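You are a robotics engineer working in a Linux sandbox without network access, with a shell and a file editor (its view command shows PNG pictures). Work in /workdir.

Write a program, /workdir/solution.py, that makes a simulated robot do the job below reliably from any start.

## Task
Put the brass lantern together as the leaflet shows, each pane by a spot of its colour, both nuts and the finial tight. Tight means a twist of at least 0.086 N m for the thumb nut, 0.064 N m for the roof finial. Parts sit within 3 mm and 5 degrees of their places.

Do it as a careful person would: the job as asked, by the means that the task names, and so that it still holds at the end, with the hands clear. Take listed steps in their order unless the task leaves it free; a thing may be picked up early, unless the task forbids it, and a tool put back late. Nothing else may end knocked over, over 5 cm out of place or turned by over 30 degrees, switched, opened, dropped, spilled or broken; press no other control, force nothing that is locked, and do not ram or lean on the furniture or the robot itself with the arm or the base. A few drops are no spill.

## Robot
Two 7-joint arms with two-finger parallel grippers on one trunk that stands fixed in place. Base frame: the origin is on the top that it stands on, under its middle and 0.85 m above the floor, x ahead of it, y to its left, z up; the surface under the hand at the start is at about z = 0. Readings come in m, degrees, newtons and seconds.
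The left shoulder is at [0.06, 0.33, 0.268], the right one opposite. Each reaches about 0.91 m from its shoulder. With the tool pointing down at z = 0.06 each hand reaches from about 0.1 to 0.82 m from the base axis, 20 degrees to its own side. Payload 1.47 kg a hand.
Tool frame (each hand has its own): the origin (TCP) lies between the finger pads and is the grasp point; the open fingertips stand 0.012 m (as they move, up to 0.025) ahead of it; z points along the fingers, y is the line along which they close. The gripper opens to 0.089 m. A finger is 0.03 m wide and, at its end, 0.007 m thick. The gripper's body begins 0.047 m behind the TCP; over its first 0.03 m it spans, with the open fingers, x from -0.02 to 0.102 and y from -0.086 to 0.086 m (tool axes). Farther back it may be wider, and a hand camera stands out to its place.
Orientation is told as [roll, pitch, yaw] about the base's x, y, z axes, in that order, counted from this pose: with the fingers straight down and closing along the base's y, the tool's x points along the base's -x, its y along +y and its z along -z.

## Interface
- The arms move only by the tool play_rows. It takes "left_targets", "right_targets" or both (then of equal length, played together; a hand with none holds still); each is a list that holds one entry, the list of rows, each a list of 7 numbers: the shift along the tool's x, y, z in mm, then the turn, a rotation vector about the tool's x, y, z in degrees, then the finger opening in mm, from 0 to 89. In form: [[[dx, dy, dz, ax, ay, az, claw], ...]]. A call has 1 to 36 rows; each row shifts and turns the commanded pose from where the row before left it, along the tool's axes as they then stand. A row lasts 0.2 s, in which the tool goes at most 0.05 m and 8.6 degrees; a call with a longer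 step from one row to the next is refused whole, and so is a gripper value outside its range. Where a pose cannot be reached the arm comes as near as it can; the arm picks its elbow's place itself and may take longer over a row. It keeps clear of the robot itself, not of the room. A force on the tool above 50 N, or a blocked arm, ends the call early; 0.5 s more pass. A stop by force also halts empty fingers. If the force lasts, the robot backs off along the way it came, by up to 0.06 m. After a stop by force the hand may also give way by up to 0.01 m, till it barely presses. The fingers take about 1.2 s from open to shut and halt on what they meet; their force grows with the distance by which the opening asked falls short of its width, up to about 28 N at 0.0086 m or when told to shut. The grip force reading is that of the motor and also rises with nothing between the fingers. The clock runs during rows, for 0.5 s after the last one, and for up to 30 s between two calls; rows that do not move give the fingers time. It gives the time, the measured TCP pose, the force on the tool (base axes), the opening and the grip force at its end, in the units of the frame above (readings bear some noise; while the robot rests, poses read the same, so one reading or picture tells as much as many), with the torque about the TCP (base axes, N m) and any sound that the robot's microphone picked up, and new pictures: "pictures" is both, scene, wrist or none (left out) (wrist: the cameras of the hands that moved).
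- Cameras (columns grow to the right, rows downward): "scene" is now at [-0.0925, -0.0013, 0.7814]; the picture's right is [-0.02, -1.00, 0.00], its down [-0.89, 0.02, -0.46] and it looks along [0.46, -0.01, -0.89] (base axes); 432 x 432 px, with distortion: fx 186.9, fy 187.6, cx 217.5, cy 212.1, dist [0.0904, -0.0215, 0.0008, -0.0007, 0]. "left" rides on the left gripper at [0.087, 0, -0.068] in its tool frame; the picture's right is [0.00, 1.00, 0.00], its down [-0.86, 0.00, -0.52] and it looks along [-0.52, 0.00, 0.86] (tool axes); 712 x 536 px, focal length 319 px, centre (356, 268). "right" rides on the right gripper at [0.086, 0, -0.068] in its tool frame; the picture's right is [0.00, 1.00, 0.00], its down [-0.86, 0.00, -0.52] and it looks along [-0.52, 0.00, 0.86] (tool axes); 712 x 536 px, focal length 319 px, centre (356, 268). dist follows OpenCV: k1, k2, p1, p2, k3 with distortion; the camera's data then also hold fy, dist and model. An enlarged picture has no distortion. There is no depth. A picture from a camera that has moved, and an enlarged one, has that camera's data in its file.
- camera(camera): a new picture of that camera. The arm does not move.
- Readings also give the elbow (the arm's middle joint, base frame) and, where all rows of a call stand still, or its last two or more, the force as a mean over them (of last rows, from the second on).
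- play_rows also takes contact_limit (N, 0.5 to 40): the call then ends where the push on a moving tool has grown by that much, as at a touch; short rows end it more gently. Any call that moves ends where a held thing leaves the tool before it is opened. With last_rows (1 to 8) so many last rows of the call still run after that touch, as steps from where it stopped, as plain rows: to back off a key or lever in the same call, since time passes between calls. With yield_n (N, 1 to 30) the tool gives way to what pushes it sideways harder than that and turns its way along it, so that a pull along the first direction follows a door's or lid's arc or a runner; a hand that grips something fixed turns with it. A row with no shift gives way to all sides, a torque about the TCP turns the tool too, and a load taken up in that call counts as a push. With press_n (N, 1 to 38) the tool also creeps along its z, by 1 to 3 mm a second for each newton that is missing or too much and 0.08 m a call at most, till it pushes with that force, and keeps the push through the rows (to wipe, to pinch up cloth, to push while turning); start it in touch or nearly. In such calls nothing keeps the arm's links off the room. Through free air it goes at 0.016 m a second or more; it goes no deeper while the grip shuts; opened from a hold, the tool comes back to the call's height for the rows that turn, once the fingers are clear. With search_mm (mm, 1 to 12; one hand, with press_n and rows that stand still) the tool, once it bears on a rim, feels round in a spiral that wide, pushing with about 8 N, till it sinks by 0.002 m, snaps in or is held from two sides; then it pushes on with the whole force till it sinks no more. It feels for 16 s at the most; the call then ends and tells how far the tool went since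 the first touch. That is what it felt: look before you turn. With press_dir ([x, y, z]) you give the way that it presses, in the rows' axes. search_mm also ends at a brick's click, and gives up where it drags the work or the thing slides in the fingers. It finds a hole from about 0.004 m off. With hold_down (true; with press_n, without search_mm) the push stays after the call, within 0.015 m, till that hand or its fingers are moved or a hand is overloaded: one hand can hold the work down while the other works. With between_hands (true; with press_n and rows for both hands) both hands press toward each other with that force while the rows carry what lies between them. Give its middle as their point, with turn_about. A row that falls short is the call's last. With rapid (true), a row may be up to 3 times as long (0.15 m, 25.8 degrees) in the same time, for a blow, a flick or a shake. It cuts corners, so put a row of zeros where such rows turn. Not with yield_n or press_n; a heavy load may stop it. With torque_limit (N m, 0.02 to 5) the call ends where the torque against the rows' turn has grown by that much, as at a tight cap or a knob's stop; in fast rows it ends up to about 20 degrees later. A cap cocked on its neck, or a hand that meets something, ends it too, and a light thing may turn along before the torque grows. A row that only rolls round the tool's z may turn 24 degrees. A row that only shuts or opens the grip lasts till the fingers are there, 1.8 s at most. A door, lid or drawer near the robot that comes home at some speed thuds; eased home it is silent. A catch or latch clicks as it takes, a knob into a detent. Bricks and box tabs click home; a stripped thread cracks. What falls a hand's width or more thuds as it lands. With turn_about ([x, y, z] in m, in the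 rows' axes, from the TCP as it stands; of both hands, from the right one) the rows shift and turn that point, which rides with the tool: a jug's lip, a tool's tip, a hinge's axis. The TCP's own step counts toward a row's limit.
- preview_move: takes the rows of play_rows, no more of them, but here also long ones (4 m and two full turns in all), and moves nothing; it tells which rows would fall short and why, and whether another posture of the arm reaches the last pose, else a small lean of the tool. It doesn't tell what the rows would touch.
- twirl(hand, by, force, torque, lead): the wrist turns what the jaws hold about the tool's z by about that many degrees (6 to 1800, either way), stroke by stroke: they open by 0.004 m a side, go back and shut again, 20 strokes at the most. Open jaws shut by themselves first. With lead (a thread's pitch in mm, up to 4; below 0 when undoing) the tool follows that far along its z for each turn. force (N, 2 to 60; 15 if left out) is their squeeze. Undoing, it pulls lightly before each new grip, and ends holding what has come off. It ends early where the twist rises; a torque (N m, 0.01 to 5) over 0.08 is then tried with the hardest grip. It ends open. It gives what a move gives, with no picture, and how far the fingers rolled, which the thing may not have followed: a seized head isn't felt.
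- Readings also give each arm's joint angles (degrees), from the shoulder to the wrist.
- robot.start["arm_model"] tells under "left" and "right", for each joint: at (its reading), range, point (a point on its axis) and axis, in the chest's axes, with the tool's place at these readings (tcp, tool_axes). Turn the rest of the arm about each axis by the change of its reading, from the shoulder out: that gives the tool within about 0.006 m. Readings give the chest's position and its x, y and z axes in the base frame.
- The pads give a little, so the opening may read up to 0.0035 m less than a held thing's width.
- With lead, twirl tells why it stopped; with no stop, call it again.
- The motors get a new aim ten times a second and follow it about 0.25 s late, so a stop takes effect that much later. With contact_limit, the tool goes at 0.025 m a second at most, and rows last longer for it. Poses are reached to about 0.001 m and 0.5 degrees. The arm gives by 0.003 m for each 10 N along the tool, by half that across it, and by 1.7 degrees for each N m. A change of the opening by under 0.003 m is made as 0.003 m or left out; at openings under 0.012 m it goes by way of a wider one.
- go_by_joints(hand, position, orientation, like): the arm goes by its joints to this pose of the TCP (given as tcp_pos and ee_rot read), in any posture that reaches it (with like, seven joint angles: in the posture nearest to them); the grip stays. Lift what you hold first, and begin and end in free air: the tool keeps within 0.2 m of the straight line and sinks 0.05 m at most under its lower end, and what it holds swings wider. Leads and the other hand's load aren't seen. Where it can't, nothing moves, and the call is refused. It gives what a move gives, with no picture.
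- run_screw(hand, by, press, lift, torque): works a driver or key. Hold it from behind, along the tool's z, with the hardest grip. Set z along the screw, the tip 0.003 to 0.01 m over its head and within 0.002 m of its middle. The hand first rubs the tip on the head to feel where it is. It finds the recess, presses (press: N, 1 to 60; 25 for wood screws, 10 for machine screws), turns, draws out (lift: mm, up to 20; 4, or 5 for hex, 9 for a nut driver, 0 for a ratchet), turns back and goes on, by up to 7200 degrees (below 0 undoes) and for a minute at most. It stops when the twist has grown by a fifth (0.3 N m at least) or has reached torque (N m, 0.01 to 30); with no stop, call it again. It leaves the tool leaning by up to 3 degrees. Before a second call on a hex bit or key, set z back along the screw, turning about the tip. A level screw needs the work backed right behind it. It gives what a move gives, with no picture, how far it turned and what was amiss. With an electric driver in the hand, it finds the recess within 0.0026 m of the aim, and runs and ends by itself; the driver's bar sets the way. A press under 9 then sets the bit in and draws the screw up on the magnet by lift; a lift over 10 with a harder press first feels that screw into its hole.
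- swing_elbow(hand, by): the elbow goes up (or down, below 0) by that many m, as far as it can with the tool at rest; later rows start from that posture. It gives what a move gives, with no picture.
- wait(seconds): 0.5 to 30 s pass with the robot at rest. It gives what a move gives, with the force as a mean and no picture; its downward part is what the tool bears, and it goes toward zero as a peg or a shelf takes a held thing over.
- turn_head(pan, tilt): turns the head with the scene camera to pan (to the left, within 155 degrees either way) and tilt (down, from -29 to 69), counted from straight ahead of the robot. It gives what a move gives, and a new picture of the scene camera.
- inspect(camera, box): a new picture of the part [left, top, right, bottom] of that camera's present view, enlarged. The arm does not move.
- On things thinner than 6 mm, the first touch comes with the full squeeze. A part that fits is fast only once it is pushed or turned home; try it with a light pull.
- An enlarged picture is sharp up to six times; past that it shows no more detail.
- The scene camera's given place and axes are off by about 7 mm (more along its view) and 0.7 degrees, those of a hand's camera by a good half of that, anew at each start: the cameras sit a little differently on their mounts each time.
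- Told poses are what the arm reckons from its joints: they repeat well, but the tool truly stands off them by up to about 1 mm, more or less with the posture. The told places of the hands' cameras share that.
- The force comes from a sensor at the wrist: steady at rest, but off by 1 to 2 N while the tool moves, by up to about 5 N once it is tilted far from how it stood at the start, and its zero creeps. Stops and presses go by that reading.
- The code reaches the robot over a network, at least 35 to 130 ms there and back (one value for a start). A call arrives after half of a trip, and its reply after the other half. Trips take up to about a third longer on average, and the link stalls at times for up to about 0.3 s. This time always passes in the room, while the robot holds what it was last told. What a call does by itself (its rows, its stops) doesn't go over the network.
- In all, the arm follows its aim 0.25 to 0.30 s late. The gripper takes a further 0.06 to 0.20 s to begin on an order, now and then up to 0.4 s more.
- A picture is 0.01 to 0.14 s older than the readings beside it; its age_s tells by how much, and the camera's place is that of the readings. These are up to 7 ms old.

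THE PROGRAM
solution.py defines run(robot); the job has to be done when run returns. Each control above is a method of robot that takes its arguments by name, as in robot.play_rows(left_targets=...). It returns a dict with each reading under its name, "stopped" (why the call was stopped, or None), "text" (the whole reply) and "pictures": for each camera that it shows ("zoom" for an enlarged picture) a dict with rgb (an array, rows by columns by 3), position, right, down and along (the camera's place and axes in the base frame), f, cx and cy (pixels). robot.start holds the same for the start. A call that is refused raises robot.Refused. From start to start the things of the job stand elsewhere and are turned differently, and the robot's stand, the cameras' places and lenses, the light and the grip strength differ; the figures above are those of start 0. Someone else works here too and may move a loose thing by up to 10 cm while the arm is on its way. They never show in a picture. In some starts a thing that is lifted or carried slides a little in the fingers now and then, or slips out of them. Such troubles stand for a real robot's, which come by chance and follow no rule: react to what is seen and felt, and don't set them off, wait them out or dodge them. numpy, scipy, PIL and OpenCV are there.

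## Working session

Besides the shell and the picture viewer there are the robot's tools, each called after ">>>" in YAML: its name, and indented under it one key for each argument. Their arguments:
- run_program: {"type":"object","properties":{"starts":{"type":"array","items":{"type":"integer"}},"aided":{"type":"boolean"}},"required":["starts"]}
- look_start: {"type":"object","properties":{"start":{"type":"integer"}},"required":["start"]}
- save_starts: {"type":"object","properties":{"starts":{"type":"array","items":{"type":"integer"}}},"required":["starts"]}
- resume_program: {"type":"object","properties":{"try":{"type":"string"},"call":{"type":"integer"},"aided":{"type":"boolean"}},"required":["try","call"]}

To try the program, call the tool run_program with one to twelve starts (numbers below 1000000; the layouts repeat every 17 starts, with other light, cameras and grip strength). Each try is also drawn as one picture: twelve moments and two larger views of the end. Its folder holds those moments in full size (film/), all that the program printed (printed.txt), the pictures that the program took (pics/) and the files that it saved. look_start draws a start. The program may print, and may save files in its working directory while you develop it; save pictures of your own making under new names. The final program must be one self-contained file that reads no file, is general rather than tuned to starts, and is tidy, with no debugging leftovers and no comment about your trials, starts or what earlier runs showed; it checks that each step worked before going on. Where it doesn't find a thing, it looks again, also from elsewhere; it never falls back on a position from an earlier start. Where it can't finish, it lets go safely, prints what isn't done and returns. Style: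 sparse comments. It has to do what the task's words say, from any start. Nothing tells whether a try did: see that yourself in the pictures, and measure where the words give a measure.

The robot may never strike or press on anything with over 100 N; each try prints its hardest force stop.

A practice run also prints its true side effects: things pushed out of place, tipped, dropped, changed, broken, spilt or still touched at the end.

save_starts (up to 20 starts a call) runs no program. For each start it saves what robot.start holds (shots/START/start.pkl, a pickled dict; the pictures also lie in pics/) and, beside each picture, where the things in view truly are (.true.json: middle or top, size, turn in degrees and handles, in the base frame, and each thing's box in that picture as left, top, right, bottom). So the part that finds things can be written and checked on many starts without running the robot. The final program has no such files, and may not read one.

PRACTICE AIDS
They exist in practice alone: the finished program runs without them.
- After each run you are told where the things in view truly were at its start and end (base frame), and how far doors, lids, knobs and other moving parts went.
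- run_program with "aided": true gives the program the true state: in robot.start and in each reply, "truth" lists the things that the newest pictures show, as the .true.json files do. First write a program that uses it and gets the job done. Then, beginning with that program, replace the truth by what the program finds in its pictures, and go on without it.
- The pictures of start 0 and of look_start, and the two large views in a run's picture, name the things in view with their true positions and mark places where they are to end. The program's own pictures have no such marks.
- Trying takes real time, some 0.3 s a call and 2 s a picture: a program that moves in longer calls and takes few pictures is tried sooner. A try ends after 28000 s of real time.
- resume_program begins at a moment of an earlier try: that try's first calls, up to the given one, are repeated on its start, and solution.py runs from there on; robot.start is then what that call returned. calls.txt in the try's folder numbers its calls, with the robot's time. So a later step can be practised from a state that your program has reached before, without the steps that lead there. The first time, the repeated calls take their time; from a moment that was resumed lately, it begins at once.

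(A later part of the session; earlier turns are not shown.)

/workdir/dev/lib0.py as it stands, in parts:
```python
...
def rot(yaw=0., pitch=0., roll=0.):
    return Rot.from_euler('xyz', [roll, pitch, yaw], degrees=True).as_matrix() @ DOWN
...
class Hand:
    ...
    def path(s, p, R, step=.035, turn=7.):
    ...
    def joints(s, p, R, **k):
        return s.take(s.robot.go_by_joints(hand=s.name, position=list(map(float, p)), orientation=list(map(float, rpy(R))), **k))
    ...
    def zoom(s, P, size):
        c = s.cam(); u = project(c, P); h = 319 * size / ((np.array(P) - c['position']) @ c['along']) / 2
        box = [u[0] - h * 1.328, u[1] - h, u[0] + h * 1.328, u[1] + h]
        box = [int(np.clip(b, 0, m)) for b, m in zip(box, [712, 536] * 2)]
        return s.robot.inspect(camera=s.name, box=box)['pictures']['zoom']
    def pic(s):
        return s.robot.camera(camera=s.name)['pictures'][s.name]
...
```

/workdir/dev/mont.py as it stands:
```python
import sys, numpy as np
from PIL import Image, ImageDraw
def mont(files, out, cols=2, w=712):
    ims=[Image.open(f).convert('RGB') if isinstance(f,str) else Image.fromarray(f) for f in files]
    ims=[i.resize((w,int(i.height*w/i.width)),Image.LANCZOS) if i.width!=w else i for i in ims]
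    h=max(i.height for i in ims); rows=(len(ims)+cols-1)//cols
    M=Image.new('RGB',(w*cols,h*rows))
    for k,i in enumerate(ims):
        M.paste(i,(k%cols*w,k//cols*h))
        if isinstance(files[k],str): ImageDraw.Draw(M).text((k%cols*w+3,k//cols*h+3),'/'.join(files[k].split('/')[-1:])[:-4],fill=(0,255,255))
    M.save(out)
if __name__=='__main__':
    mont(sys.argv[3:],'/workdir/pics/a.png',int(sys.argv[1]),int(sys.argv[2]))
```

View /workdir/pics/a.png

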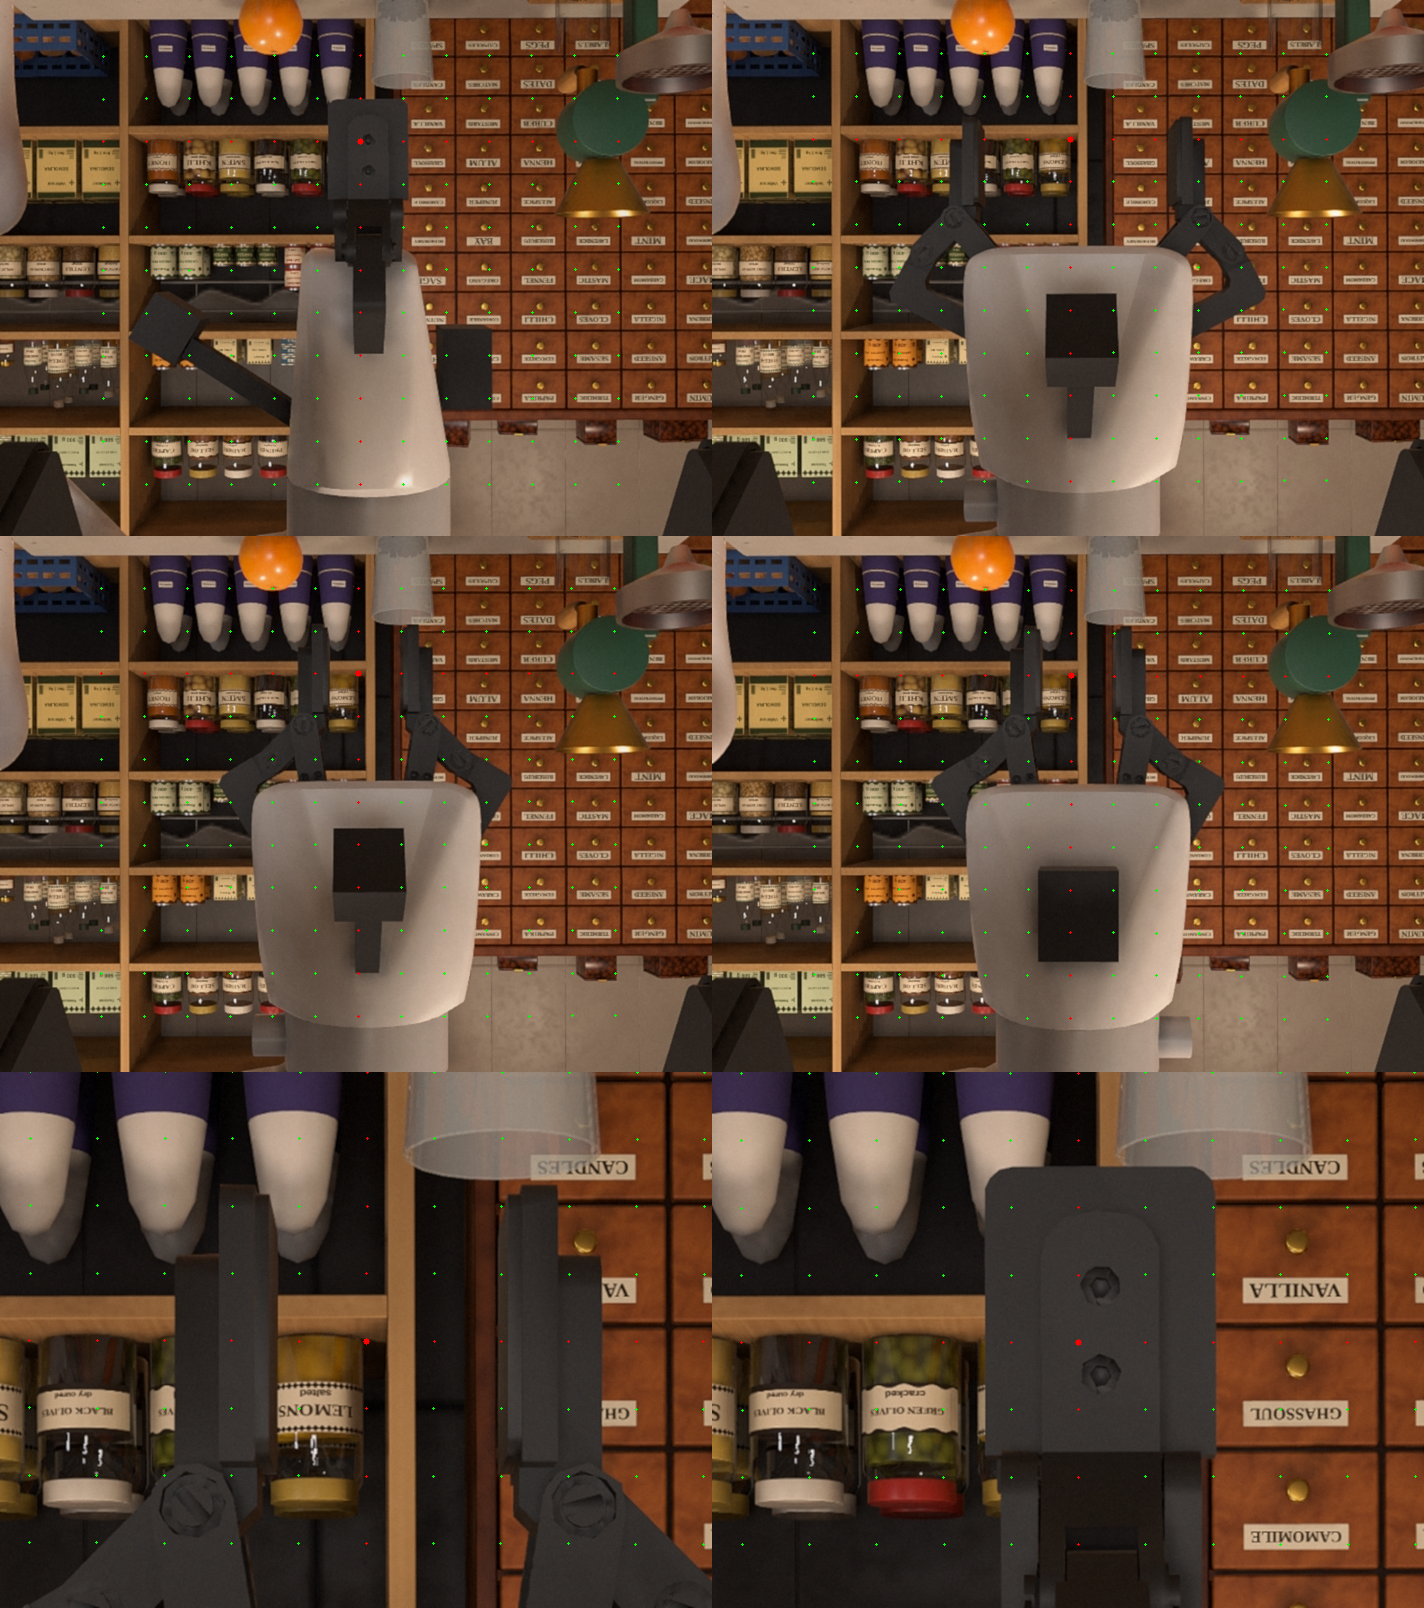

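```bash
cd /workdir
cat > dev/kin0.py <<'EOF'
from lib0 import *
class Chain:
    def __init__(s, start, name):
        m = start['arm_model'][name]
        s.q0 = np.radians(m['at']); s.lim = np.radians(m['range'])
        c = np.array(start['chest position'])
        s.pts = np.array(m['point']) + c; s.ax = np.array(m['axis']); s.ax /= np.linalg.norm(s.ax, axis=1)[:, None]
        s.p0 = np.array(m['tcp']) + c; s.R0 = Rot.from_matrix(np.array(m['tool_axes']).T).as_matrix()
        s.side = 1 if name == 'left' else -1
    def fk(s, q):
        R, t = np.eye(3), np.zeros(3); P, A = [], []
        for Ri, p, a in zip(Rot.from_rotvec(s.ax * (q - s.q0)[:, None]).as_matrix(), s.pts, s.ax):
            P.append(R @ p + t); A.append(R @ a)
            t = t + R @ (p - Ri @ p); R = R @ Ri
        return R @ s.p0 + t, R @ s.R0, np.array(P), np.array(A)
    def ik(s, p, R):
        az = np.arctan2(*(p - s.pts[0])[[1, 0]]); yaw = np.arctan2(-R[1, 0], -R[0, 0])
        q = np.radians([0, -20, 0, 120, 0, 70, 0.]); q[0] = -s.side * az
        q[6] = (s.side * (yaw - az)) % (2 * np.pi) - np.pi
        pref = q.copy()
        for it in range(80):
            pp, RR, P, A = s.fk(q)
            e = np.r_[p - pp, .3 * Rot.from_matrix(R @ RR.T).as_rotvec()]
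            J = np.vstack([np.cross(A, pp - P).T, .3 * A.T])
            Ji = J.T @ np.linalg.inv(J @ J.T + 1e-4 * np.eye(6))
            d = Ji @ e + (np.eye(7) - Ji @ J) @ ((pref - q) * [0, 0, .3, 0, .1, 0, 0]) * (it < 60)
            q = np.clip(q + d * min(1, .3 / np.abs(d).max()), s.lim[:, 0] + .05, s.lim[:, 1] - .05)
        return np.degrees(q), np.linalg.norm(e)
EOF
cat > solution.py <<'EOF'
import sys,time; sys.path.insert(0,'/workdir/dev')
from kin0 import *
def sv(n,p,H=None): 
    p=dict(p); p['r']={k:v for k,v in H.r.items() if k!='pictures'} if H else None; p['hand']=H.name; pickle.dump(p,open(n+'.pkl','wb'))
def run(robot):
    L,Rr=Hand(robot,'left'),Hand(robot,'right')
    T={t['name']:t for t in robot.start['truth']}
    b=np.array(T['lantern base']['centre']); b[2]=.04
    y0=T['slotted crown']['centre'][1]-.16
    def go(H,p,R):
        q,e=H.ch.ik(np.array(p),R)
        H.joints(p,R,like=list(map(float,q)))
        if e>1e-3 or np.abs(q-H.q).max()>15: print('ik',q.round(),e,H.q)
    for H in (L,Rr): H.ch=Chain(robot.start,H.name)
    for H in (L,Rr): go(H,[.33,H.ch.side*.38,.33],rot(H.ch.side*30))
    for H in (L,Rr):
        s=H.ch.side
        go(H,[.40,y0+s*.24,.33],rot(0,20)); 
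        sv(H.name+'_wide',H.pic(),H)
        sv(H.name+'_s0',robot.inspect(camera=H.name,box=[146,20,566,336])['pictures']['zoom'],H)
        go(H,[.40,y0+s*.04,.33],rot(0,20)); 
        sv(H.name+'_s1',robot.inspect(camera=H.name,box=[146,20,566,336])['pictures']['zoom'],H)
        for i,(yaw,z) in enumerate([(0,.21),(90,.25),(180,.21),(270,.25)]):
            R=rot(s*yaw); p=b+R@[-.03,0,0]; p[2]=z
            go(H,p,R)
            sv(H.name+f'_c{i}',H.zoom(b,.22),H)
        go(H,[.33,s*.38,.33],rot(s*30))
EOF
```

```text
(no output)
```

>>> run_program:
  starts: [0,1,2,3,4,5,6,7,8]
  aided: true

```text
start 0: the program ran to its end; ended at 46 s after 30 calls; force stops 0; side effects: none; picture: runs/006_start0/film.png
truly, at the start (base frame, m): lantern base middle [0.292, 0.015, 0.075], turned -90.0 degrees; candle cup middle [0.212, 0.14, 0.024], turned -90.0 degrees; short candle middle [0.362, 0.338, 0.037], turned 38.0 degrees; lantern column middle [0.207, 0.345, 0.05], turned -90.0 degrees; lantern column middle [0.207, 0.3, 0.05], turned -90.0 degrees; lantern column middle [0.207, 0.255, 0.05], turned -90.0 degrees; lantern column middle [0.257, 0.345, 0.05], turned -90.0 degrees; lantern column middle [0.257, 0.3, 0.05], turned -90.0 degrees; lantern column middle [0.257, 0.255, 0.05], turned -90.0 degrees; slotted crown middle [0.332, 0.19, 0.024], turned -90.0 degrees; red pane middle [0.198, -0.195, 0.059], turned -90.0 degrees; green pane middle [0.238, -0.12, 0.059], turned -90.0 degrees; blue pane middle [0.278, -0.195, 0.059], turned -90.0 degrees; red pane middle [0.278, -0.12, 0.059], turned -90.0 degrees; green pane middle [0.238, -0.195, 0.059], turned -90.0 degrees; blue pane middle [0.198, -0.12, 0.059], turned -90.0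 degrees
truly, at the end (base frame, m): lantern base middle [0.292, 0.015, 0.075], turned -90.0 degrees; candle cup middle [0.212, 0.14, 0.024], turned -90.0 degrees; short candle middle [0.362, 0.338, 0.037], turned 38.0 degrees; lantern column middle [0.207, 0.345, 0.05], turned -90.0 degrees; lantern column middle [0.207, 0.3, 0.05], turned -90.0 degrees; lantern column middle [0.207, 0.255, 0.05], turned -90.0 degrees; lantern column middle [0.257, 0.345, 0.05], turned -90.0 degrees; lantern column middle [0.257, 0.3, 0.05], turned -90.0 degrees; lantern column middle [0.257, 0.255, 0.05], turned -90.0 degrees; slotted crown middle [0.332, 0.19, 0.024], turned -90.0 degrees; red pane middle [0.198, -0.195, 0.059], turned -90.0 degrees; green pane middle [0.238, -0.12, 0.059], turned -90.0 degrees; blue pane middle [0.278, -0.195, 0.059], turned -90.0 degrees; red pane middle [0.278, -0.12, 0.059], turned -90.0 degrees; green pane middle [0.238, -0.195, 0.059], turned -90.0 degrees; blue pane middle [0.198, -0.12, 0.059], turned -90.0 degrees

start 1: the program ran to its end; ended at 53 s after 30 calls; force stops 0; side effects: none; picture: runs/006_start1/film.png
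truly, at the start (base frame, m): lantern base middle [0.34, -0.098, 0.075], turned -15.0 degrees; candle cup middle [0.204, 0.039, 0.024], turned -91.0 degrees; short candle middle [0.26, 0.321, 0.025], turned 74.0 degrees; lantern column middle [0.203, 0.245, 0.05], turned -91.0 degrees; lantern column middle [0.202, 0.2, 0.05], turned -91.0 degrees; lantern column middle [0.201, 0.155, 0.05], turned -91.0 degrees; lantern column middle [0.253, 0.244, 0.05], turned -91.0 degrees; lantern column middle [0.252, 0.199, 0.05], turned -91.0 degrees; lantern column middle [0.251, 0.154, 0.05], turned -91.0 degrees; slotted crown middle [0.325, 0.087, 0.024], turned -91.0 degrees; red pane middle [0.184, -0.295, 0.059], turned -91.0 degrees; green pane middle [0.226, -0.221, 0.059], turned -91.0 degrees; blue pane middle [0.264, -0.297, 0.059], turned -91.0 degrees; red pane middle [0.266, -0.222, 0.059], turned -91.0 degrees; green pane middle [0.224, -0.296, 0.059], turned -91.0 degrees; blue pane middle [0.186, -0.22, 0.059], turned -91.0 degrees
truly, at the end (base frame, m): lantern base middle [0.34, -0.098, 0.075], turned -15.0 degrees; candle cup middle [0.204, 0.039, 0.024], turned -91.0 degrees; short candle middle [0.26, 0.321, 0.025], turned 74.0 degrees; lantern column middle [0.203, 0.245, 0.05], turned -91.0 degrees; lantern column middle [0.202, 0.2, 0.05], turned -91.0 degrees; lantern column middle [0.201, 0.155, 0.05], turned -91.0 degrees; lantern column middle [0.253, 0.244, 0.05], turned -91.0 degrees; lantern column middle [0.252, 0.199, 0.05], turned -91.0 degrees; lantern column middle [0.251, 0.154, 0.05], turned -91.0 degrees; slotted crown middle [0.325, 0.087, 0.024], turned -91.0 degrees; red pane middle [0.184, -0.295, 0.059], turned -91.0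 degrees; green pane middle [0.226, -0.221, 0.059], turned -91.0 degrees; blue pane middle [0.264, -0.297, 0.059], turned -91.0 degrees; red pane middle [0.266, -0.222, 0.059], turned -91.0 degrees; green pane middle [0.224, -0.296, 0.059], turned -91.0 degrees; blue pane middle [0.186, -0.22, 0.059], turned -91.0 degrees
ik [  12.  -10.   -9.  109.   -0.  101. -172.] 0.022527562118535377 [20.4, -10.0, -16.5, 108.7, -1.0, 100.9, -175.4]

start 2: the program ran to its end; ended at 47 s after 30 calls; force stops 0; side effects: none; picture: runs/006_start2/film.png
truly, at the start (base frame, m): lantern base middle [0.292, 0.015, 0.075], turned -90.0 degrees; candle cup middle [0.212, 0.14, 0.024], turned -90.0 degrees; short candle middle [0.325, 0.379, 0.037], turned -147.0 degrees; lantern column middle [0.207, 0.345, 0.05], turned -90.0 degrees; lantern column middle [0.207, 0.3, 0.05], turned -90.0 degrees; lantern column middle [0.207, 0.255, 0.05], turned -90.0 degrees; lantern column middle [0.257, 0.345, 0.05], turned -90.0 degrees; lantern column middle [0.257, 0.3, 0.05], turned -90.0 degrees; lantern column middle [0.257, 0.255, 0.05], turned -90.0 degrees; slotted crown middle [0.332, 0.19, 0.024], turned -90.0 degrees; red pane middle [0.198, -0.195, 0.059], turned -90.0 degrees; green pane middle [0.238, -0.12, 0.059], turned -90.0 degrees; blue pane middle [0.278, -0.195, 0.059], turned -90.0 degrees; red pane middle [0.278, -0.12, 0.059], turned -90.0 degrees; green pane middle [0.238, -0.195, 0.059], turned -90.0 degrees; blue pane middle [0.198, -0.12, 0.059], turned -90.0 degrees
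truly, at the end (base frame, m): lantern base middle [0.292, 0.015, 0.075], turned -90.0 degrees; candle cup middle [0.212, 0.14, 0.024], turned -90.0 degrees; short candle middle [0.325, 0.379, 0.037], turned -147.0 degrees; lantern column middle [0.207, 0.345, 0.05], turned -90.0 degrees; lantern column middle [0.207, 0.3, 0.05], turned -90.0 degrees; lantern column middle [0.207, 0.255, 0.05], turned -90.0 degrees; lantern column middle [0.257, 0.345, 0.05], turned -90.0 degrees; lantern column middle [0.257, 0.3, 0.05], turned -90.0 degrees; lantern column middle [0.257, 0.255, 0.05], turned -90.0 degrees; slotted crown middle [0.332, 0.19, 0.024], turned -90.0 degrees; red pane middle [0.198, -0.195, 0.059], turned -90.0 degrees; green pane middle [0.238, -0.12, 0.059], turned -90.0 degrees; blue pane middle [0.278, -0.195, 0.059], turned -90.0 degrees; red pane middle [0.278, -0.12, 0.059], turned -90.0 degrees; green pane middle [0.238, -0.195, 0.059], turned -90.0 degrees; blue pane middle [0.198, -0.12, 0.059], turned -90.0 degrees

start 3: the program ran to its end; ended at 44 s after 30 calls; force stops 0; side effects: none; picture: runs/006_start3/film.png
truly, at the start (base frame, m): lantern base middle [0.292, 0.065, 0.075], turned -90.0 degrees; candle cup middle [0.16, 0.195, 0.019], turned -152.0 degrees; short candle middle [0.217, 0.468, 0.011], turned 180.0 degrees; lantern column middle [0.207, 0.395, 0.05], turned -90.0 degrees; lantern column middle [0.207, 0.35, 0.05], turned -90.0 degrees; lantern column middle [0.207, 0.305, 0.05], turned -90.0 degrees; lantern column middle [0.257, 0.395, 0.05], turned -90.0 degrees; lantern column middle [0.257, 0.35, 0.05], turned -90.0 degrees; lantern column middle [0.257, 0.305, 0.05], turned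 -90.0 degrees; slotted crown middle [0.332, 0.24, 0.024], turned -90.0 degrees; red pane middle [0.198, -0.145, 0.059], turned -90.0 degrees; green pane middle [0.238, -0.07, 0.059], turned -90.0 degrees; blue pane middle [0.278, -0.145, 0.059], turned -90.0 degrees; red pane middle [0.278, -0.07, 0.059], turned -90.0 degrees; green pane middle [0.238, -0.145, 0.059], turned -90.0 degrees; blue pane middle [0.198, -0.07, 0.059], turned -90.0 degrees
truly, at the end (base frame, m): lantern base middle [0.292, 0.065, 0.075], turned -90.0 degrees; candle cup middle [0.16, 0.195, 0.019], turned -152.0 degrees; short candle middle [0.217, 0.468, 0.011], turned 180.0 degrees; lantern column middle [0.207, 0.395, 0.05], turned -90.0 degrees; lantern column middle [0.207, 0.35, 0.05], turned -90.0 degrees; lantern column middle [0.207, 0.305, 0.05], turned -90.0 degrees; lantern column middle [0.257, 0.395, 0.05], turned -90.0 degrees; lantern column middle [0.257, 0.35, 0.05], turned -90.0 degrees; lantern column middle [0.257, 0.305, 0.05], turned -90.0 degrees; slotted crown middle [0.332, 0.24, 0.024], turned -90.0 degrees; red pane middle [0.198, -0.145, 0.059], turned -90.0 degrees; green pane middle [0.238, -0.07, 0.059], turned -90.0 degrees; blue pane middle [0.278, -0.145, 0.059], turned -90.0 degrees; red pane middle [0.278, -0.07, 0.059], turned -90.0 degrees; green pane middle [0.238, -0.145, 0.059], turned -90.0 degrees; blue pane middle [0.198, -0.07, 0.059], turned -90.0 degrees
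ik [  13.  -10.  -10.  109.   -1.  101. -172.] 0.026173627619483705 [24.5, -10.4, -20.8, 108.7, -2.2, 101.0, -175.2]

start 4: the program ran to its end; ended at 46 s after 30 calls; force stops 0; side effects: none; picture: runs/006_start4/film.png
truly, at the start (base frame, m): lantern base middle [0.292, 0.015, 0.075], turned -90.0 degrees; candle cup middle [0.159, 0.267, 0.018], turned -148.0 degrees; short candle middle [0.216, 0.211, 0.037], turned 39.0 degrees; lantern column middle [0.207, 0.345, 0.05], turned -90.0 degrees; lantern column middle [0.207, 0.3, 0.05], turned -90.0 degrees; lantern column middle [0.207, 0.255, 0.05], turned -90.0 degrees; lantern column middle [0.257, 0.345, 0.05], turned -90.0 degrees; lantern column middle [0.257, 0.3, 0.05], turned -90.0 degrees; lantern column middle [0.257, 0.255, 0.05], turned -90.0 degrees; slotted crown middle [0.332, 0.19, 0.024], turned -90.0 degrees; red pane middle [0.198, -0.195, 0.059], turned -90.0 degrees; green pane middle [0.238, -0.12, 0.059], turned -90.0 degrees; blue pane middle [0.278, -0.195, 0.059], turned -90.0 degrees; red pane middle [0.278, -0.12, 0.059], turned -90.0 degrees; green pane middle [0.238, -0.195, 0.059], turned -90.0 degrees; blue pane middle [0.198, -0.12, 0.059], turned -90.0 degrees
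truly, at the end (base frame, m): lantern base middle [0.292, 0.015, 0.075], turned -90.0 degrees; candle cup middle [0.159, 0.267, 0.018], turned -148.0 degrees; short candle middle [0.216, 0.211, 0.037], turned 39.0 degrees; lantern column middle [0.207, 0.345, 0.05], turned -90.0 degrees; lantern column middle [0.207, 0.3, 0.05], turned -90.0 degrees; lantern column middle [0.207, 0.255, 0.05], turned -90.0 degrees; lantern column middle [0.257, 0.345, 0.05], turned -90.0 degrees; lantern column middle [0.257, 0.3, 0.05], turned -90.0 degrees; lantern column middle [0.257, 0.255, 0.05], turned -90.0 degrees; slotted crown middle [0.332, 0.19, 0.024], turned -90.0 degrees; red pane middle [0.198, -0.195, 0.059], turned -90.0 degrees; green pane middle [0.238, -0.12, 0.059], turned -90.0 degrees; blue pane middle [0.278, -0.195, 0.059], turned -90.0 degrees; red pane middle [0.278, -0.12, 0.059], turned -90.0 degrees; green pane middle [0.238, -0.195, 0.059], turned -90.0 degrees; blue pane middle [0.198, -0.12, 0.059], turned -90.0 degrees

start 5: the program ran to its end; ended at 46 s after 30 calls; force stops 0; side effects: none; picture: runs/006_start5/film.png
truly, at the start (base frame, m): lantern base middle [0.292, 0.015, 0.075], turned -90.0 degrees; candle cup middle [0.212, 0.14, 0.024], turned -90.0 degrees; short candle middle [0.291, 0.314, 0.037], turned -169.0 degrees; lantern column middle [0.207, 0.345, 0.05], turned -90.0 degrees; lantern column middle [0.207, 0.3, 0.05], turned -90.0 degrees; lantern column middle [0.207, 0.255, 0.05], turned -90.0 degrees; lantern column middle [0.257, 0.345, 0.05], turned -90.0 degrees; lantern column middle [0.257, 0.3, 0.05], turned -90.0 degrees; lantern column middle [0.257, 0.255, 0.05], turned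 -90.0 degrees; slotted crown middle [0.332, 0.19, 0.024], turned -90.0 degrees; red pane middle [0.198, -0.195, 0.059], turned -90.0 degrees; green pane middle [0.238, -0.12, 0.059], turned -90.0 degrees; blue pane middle [0.278, -0.195, 0.059], turned -90.0 degrees; red pane middle [0.278, -0.12, 0.059], turned -90.0 degrees; green pane middle [0.238, -0.195, 0.059], turned -90.0 degrees; blue pane middle [0.198, -0.12, 0.059], turned -90.0 degrees
truly, at the end (base frame, m): lantern base middle [0.292, 0.015, 0.075], turned -90.0 degrees; candle cup middle [0.212, 0.14, 0.024], turned -90.0 degrees; short candle middle [0.291, 0.314, 0.037], turned -169.0 degrees; lantern column middle [0.207, 0.345, 0.05], turned -90.0 degrees; lantern column middle [0.207, 0.3, 0.05], turned -90.0 degrees; lantern column middle [0.207, 0.255, 0.05], turned -90.0 degrees; lantern column middle [0.257, 0.345, 0.05], turned -90.0 degrees; lantern column middle [0.257, 0.3, 0.05], turned -90.0 degrees; lantern column middle [0.257, 0.255, 0.05], turned -90.0 degrees; slotted crown middle [0.332, 0.19, 0.024], turned -90.0 degrees; red pane middle [0.198, -0.195, 0.059], turned -90.0 degrees; green pane middle [0.238, -0.12, 0.059], turned -90.0 degrees; blue pane middle [0.278, -0.195, 0.059], turned -90.0 degrees; red pane middle [0.278, -0.12, 0.059], turned -90.0 degrees; green pane middle [0.238, -0.195, 0.059], turned -90.0 degrees; blue pane middle [0.198, -0.12, 0.059], turned -90.0 degrees

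start 6: the program ran to its end; ended at 49 s after 30 calls; force stops 0; side effects: none; picture: runs/006_start6/film.png
truly, at the start (base frame, m): lantern base middle [0.292, 0.015, 0.075], turned -90.0 degrees; candle cup middle [0.404, -0.05, 0.024], turned -50.0 degrees; short candle middle [0.203, 0.422, 0.011], turned 0.0 degrees; lantern column middle [0.207, 0.345, 0.05], turned -90.0 degrees; lantern column middle [0.207, 0.3, 0.05], turned -90.0 degrees; lantern column middle [0.207, 0.255, 0.05], turned -90.0 degrees; lantern column middle [0.257, 0.345, 0.05], turned -90.0 degrees; lantern column middle [0.257, 0.3, 0.05], turned -90.0 degrees; lantern column middle [0.257, 0.255, 0.05], turned -90.0 degrees; slotted crown middle [0.332, 0.19, 0.024], turned -90.0 degrees; red pane middle [0.198, -0.195, 0.059], turned -90.0 degrees; green pane middle [0.238, -0.12, 0.059], turned -90.0 degrees; blue pane middle [0.278, -0.195, 0.059], turned -90.0 degrees; red pane middle [0.278, -0.12, 0.059], turned -90.0 degrees; green pane middle [0.238, -0.195, 0.059], turned -90.0 degrees; blue pane middle [0.198, -0.12, 0.059], turned -90.0 degrees
truly, at the end (base frame, m): lantern base middle [0.292, 0.015, 0.075], turned -90.0 degrees; candle cup middle [0.404, -0.05, 0.024], turned -50.0 degrees; short candle middle [0.203, 0.422, 0.011], turned 0.0 degrees; lantern column middle [0.207, 0.345, 0.05], turned -90.0 degrees; lantern column middle [0.207, 0.3, 0.05], turned -90.0 degrees; lantern column middle [0.207, 0.255, 0.05], turned -90.0 degrees; lantern column middle [0.257, 0.345, 0.05], turned -90.0 degrees; lantern column middle [0.257, 0.3, 0.05], turned -90.0 degrees; lantern column middle [0.257, 0.255, 0.05], turned -90.0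 degrees; slotted crown middle [0.332, 0.19, 0.024], turned -90.0 degrees; red pane middle [0.198, -0.195, 0.059], turned -90.0 degrees; green pane middle [0.238, -0.12, 0.059], turned -90.0 degrees; blue pane middle [0.278, -0.195, 0.059], turned -90.0 degrees; red pane middle [0.278, -0.12, 0.059], turned -90.0 degrees; green pane middle [0.238, -0.195, 0.059], turned -90.0 degrees; blue pane middle [0.198, -0.12, 0.059], turned -90.0 degrees

start 7: the program ran to its end; ended at 47 s after 30 calls; force stops 0; side effects: none; picture: runs/006_start7/film.png
truly, at the start (base frame, m): lantern base middle [0.406, 0.01, 0.075], turned -90.0 degrees; candle cup middle [0.271, -0.025, 0.024], turned -130.0 degrees; short candle middle [0.31, 0.311, 0.037], turned 43.0 degrees; lantern column middle [0.202, 0.35, 0.05], turned -90.0 degrees; lantern column middle [0.203, 0.305, 0.05], turned -90.0 degrees; lantern column middle [0.203, 0.26, 0.05], turned -90.0 degrees; lantern column middle [0.252, 0.35, 0.05], turned -90.0 degrees; lantern column middle [0.253, 0.305, 0.05], turned -90.0 degrees; lantern column middle [0.253, 0.26, 0.05], turned -90.0 degrees; slotted crown middle [0.328, 0.195, 0.024], turned -90.0 degrees; red pane middle [0.195, -0.19, 0.059], turned -90.0 degrees; green pane middle [0.235, -0.115, 0.059], turned -90.0 degrees; blue pane middle [0.275, -0.19, 0.059], turned -90.0 degrees; red pane middle [0.275, -0.115, 0.059], turned -90.0 degrees; green pane middle [0.235, -0.19, 0.059], turned -90.0 degrees; blue pane middle [0.195, -0.115, 0.059], turned -90.0 degrees
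truly, at the end (base frame, m): lantern base middle [0.406, 0.01, 0.075], turned -90.0 degrees; candle cup middle [0.271, -0.025, 0.024], turned -130.0 degrees; short candle middle [0.31, 0.311, 0.037], turned 43.0 degrees; lantern column middle [0.202, 0.35, 0.05], turned -90.0 degrees; lantern column middle [0.203, 0.305, 0.05], turned -90.0 degrees; lantern column middle [0.203, 0.26, 0.05], turned -90.0 degrees; lantern column middle [0.252, 0.35, 0.05], turned -90.0 degrees; lantern column middle [0.253, 0.305, 0.05], turned -90.0 degrees; lantern column middle [0.253, 0.26, 0.05], turned -90.0 degrees; slotted crown middle [0.328, 0.195, 0.024], turned -90.0 degrees; red pane middle [0.195, -0.19, 0.059], turned -90.0 degrees; green pane middle [0.235, -0.115, 0.059], turned -90.0 degrees; blue pane middle [0.275, -0.19, 0.059], turned -90.0 degrees; red pane middle [0.275, -0.115, 0.059], turned -90.0 degrees; green pane middle [0.235, -0.19, 0.059], turned -90.0 degrees; blue pane middle [0.195, -0.115, 0.059], turned -90.0 degrees
ik [   8.   -9.   -1.  108.    2.  101. -172.] 0.002291636171526537 [8.1, -9.0, -0.6, 108.2, 2.4, 100.6, -172.3]

start 8: the program ran to its end; ended at 47 s after 30 calls; force stops 0; side effects: none; picture: runs/006_start8/film.png
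truly, at the start (base frame, m): lantern base middle [0.374, 0.007, 0.075], turned 170.0 degrees; candle cup middle [0.212, 0.14, 0.024], turned -90.0 degrees; short candle middle [0.336, 0.371, 0.037], turned -80.0 degrees; lantern column middle [0.207, 0.345, 0.05], turned -90.0 degrees; lantern column middle [0.207, 0.3, 0.05], turned -90.0 degrees; lantern column middle [0.207, 0.255, 0.05], turned -90.0 degrees; lantern column middle [0.257, 0.345, 0.05], turned -90.0 degrees; lantern column middle [0.257, 0.3, 0.05], turned -90.0 degrees; lantern column middle [0.257, 0.255, 0.05], turned -90.0 degrees; slotted crown middle [0.332, 0.19, 0.024], turned -90.0 degrees; red pane middle [0.198, -0.195, 0.059], turned -90.0 degrees; green pane middle [0.238, -0.12, 0.059], turned -90.0 degrees; blue pane middle [0.278, -0.195, 0.059], turned -90.0 degrees; red pane middle [0.278, -0.12, 0.059], turned -90.0 degrees; green pane middle [0.238, -0.195, 0.059], turned -90.0 degrees; blue pane middle [0.198, -0.12, 0.059], turned -90.0 degrees
truly, at the end (base frame, m): lantern base middle [0.374, 0.007, 0.075], turned 170.0 degrees; candle cup middle [0.212, 0.14, 0.024], turned -90.0 degrees; short candle middle [0.336, 0.371, 0.037], turned -80.0 degrees; lantern column middle [0.207, 0.345, 0.05], turned -90.0 degrees; lantern column middle [0.207, 0.3, 0.05], turned -90.0 degrees; lantern column middle [0.207, 0.255, 0.05], turned -90.0 degrees; lantern column middle [0.257, 0.345, 0.05], turned -90.0 degrees; lantern column middle [0.257, 0.3, 0.05], turned -90.0 degrees; lantern column middle [0.257, 0.255, 0.05], turned -90.0 degrees; slotted crown middle [0.332, 0.19, 0.024], turned -90.0 degrees; red pane middle [0.198, -0.195, 0.059], turned -90.0 degrees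; green pane middle [0.238, -0.12, 0.059], turned -90.0 degrees; blue pane middle [0.278, -0.195, 0.059], turned -90.0 degrees; red pane middle [0.278, -0.12, 0.059], turned -90.0 degrees; green pane middle [0.238, -0.195, 0.059], turned -90.0 degrees; blue pane middle [0.198, -0.12, 0.059], turned -90.0 degrees
```

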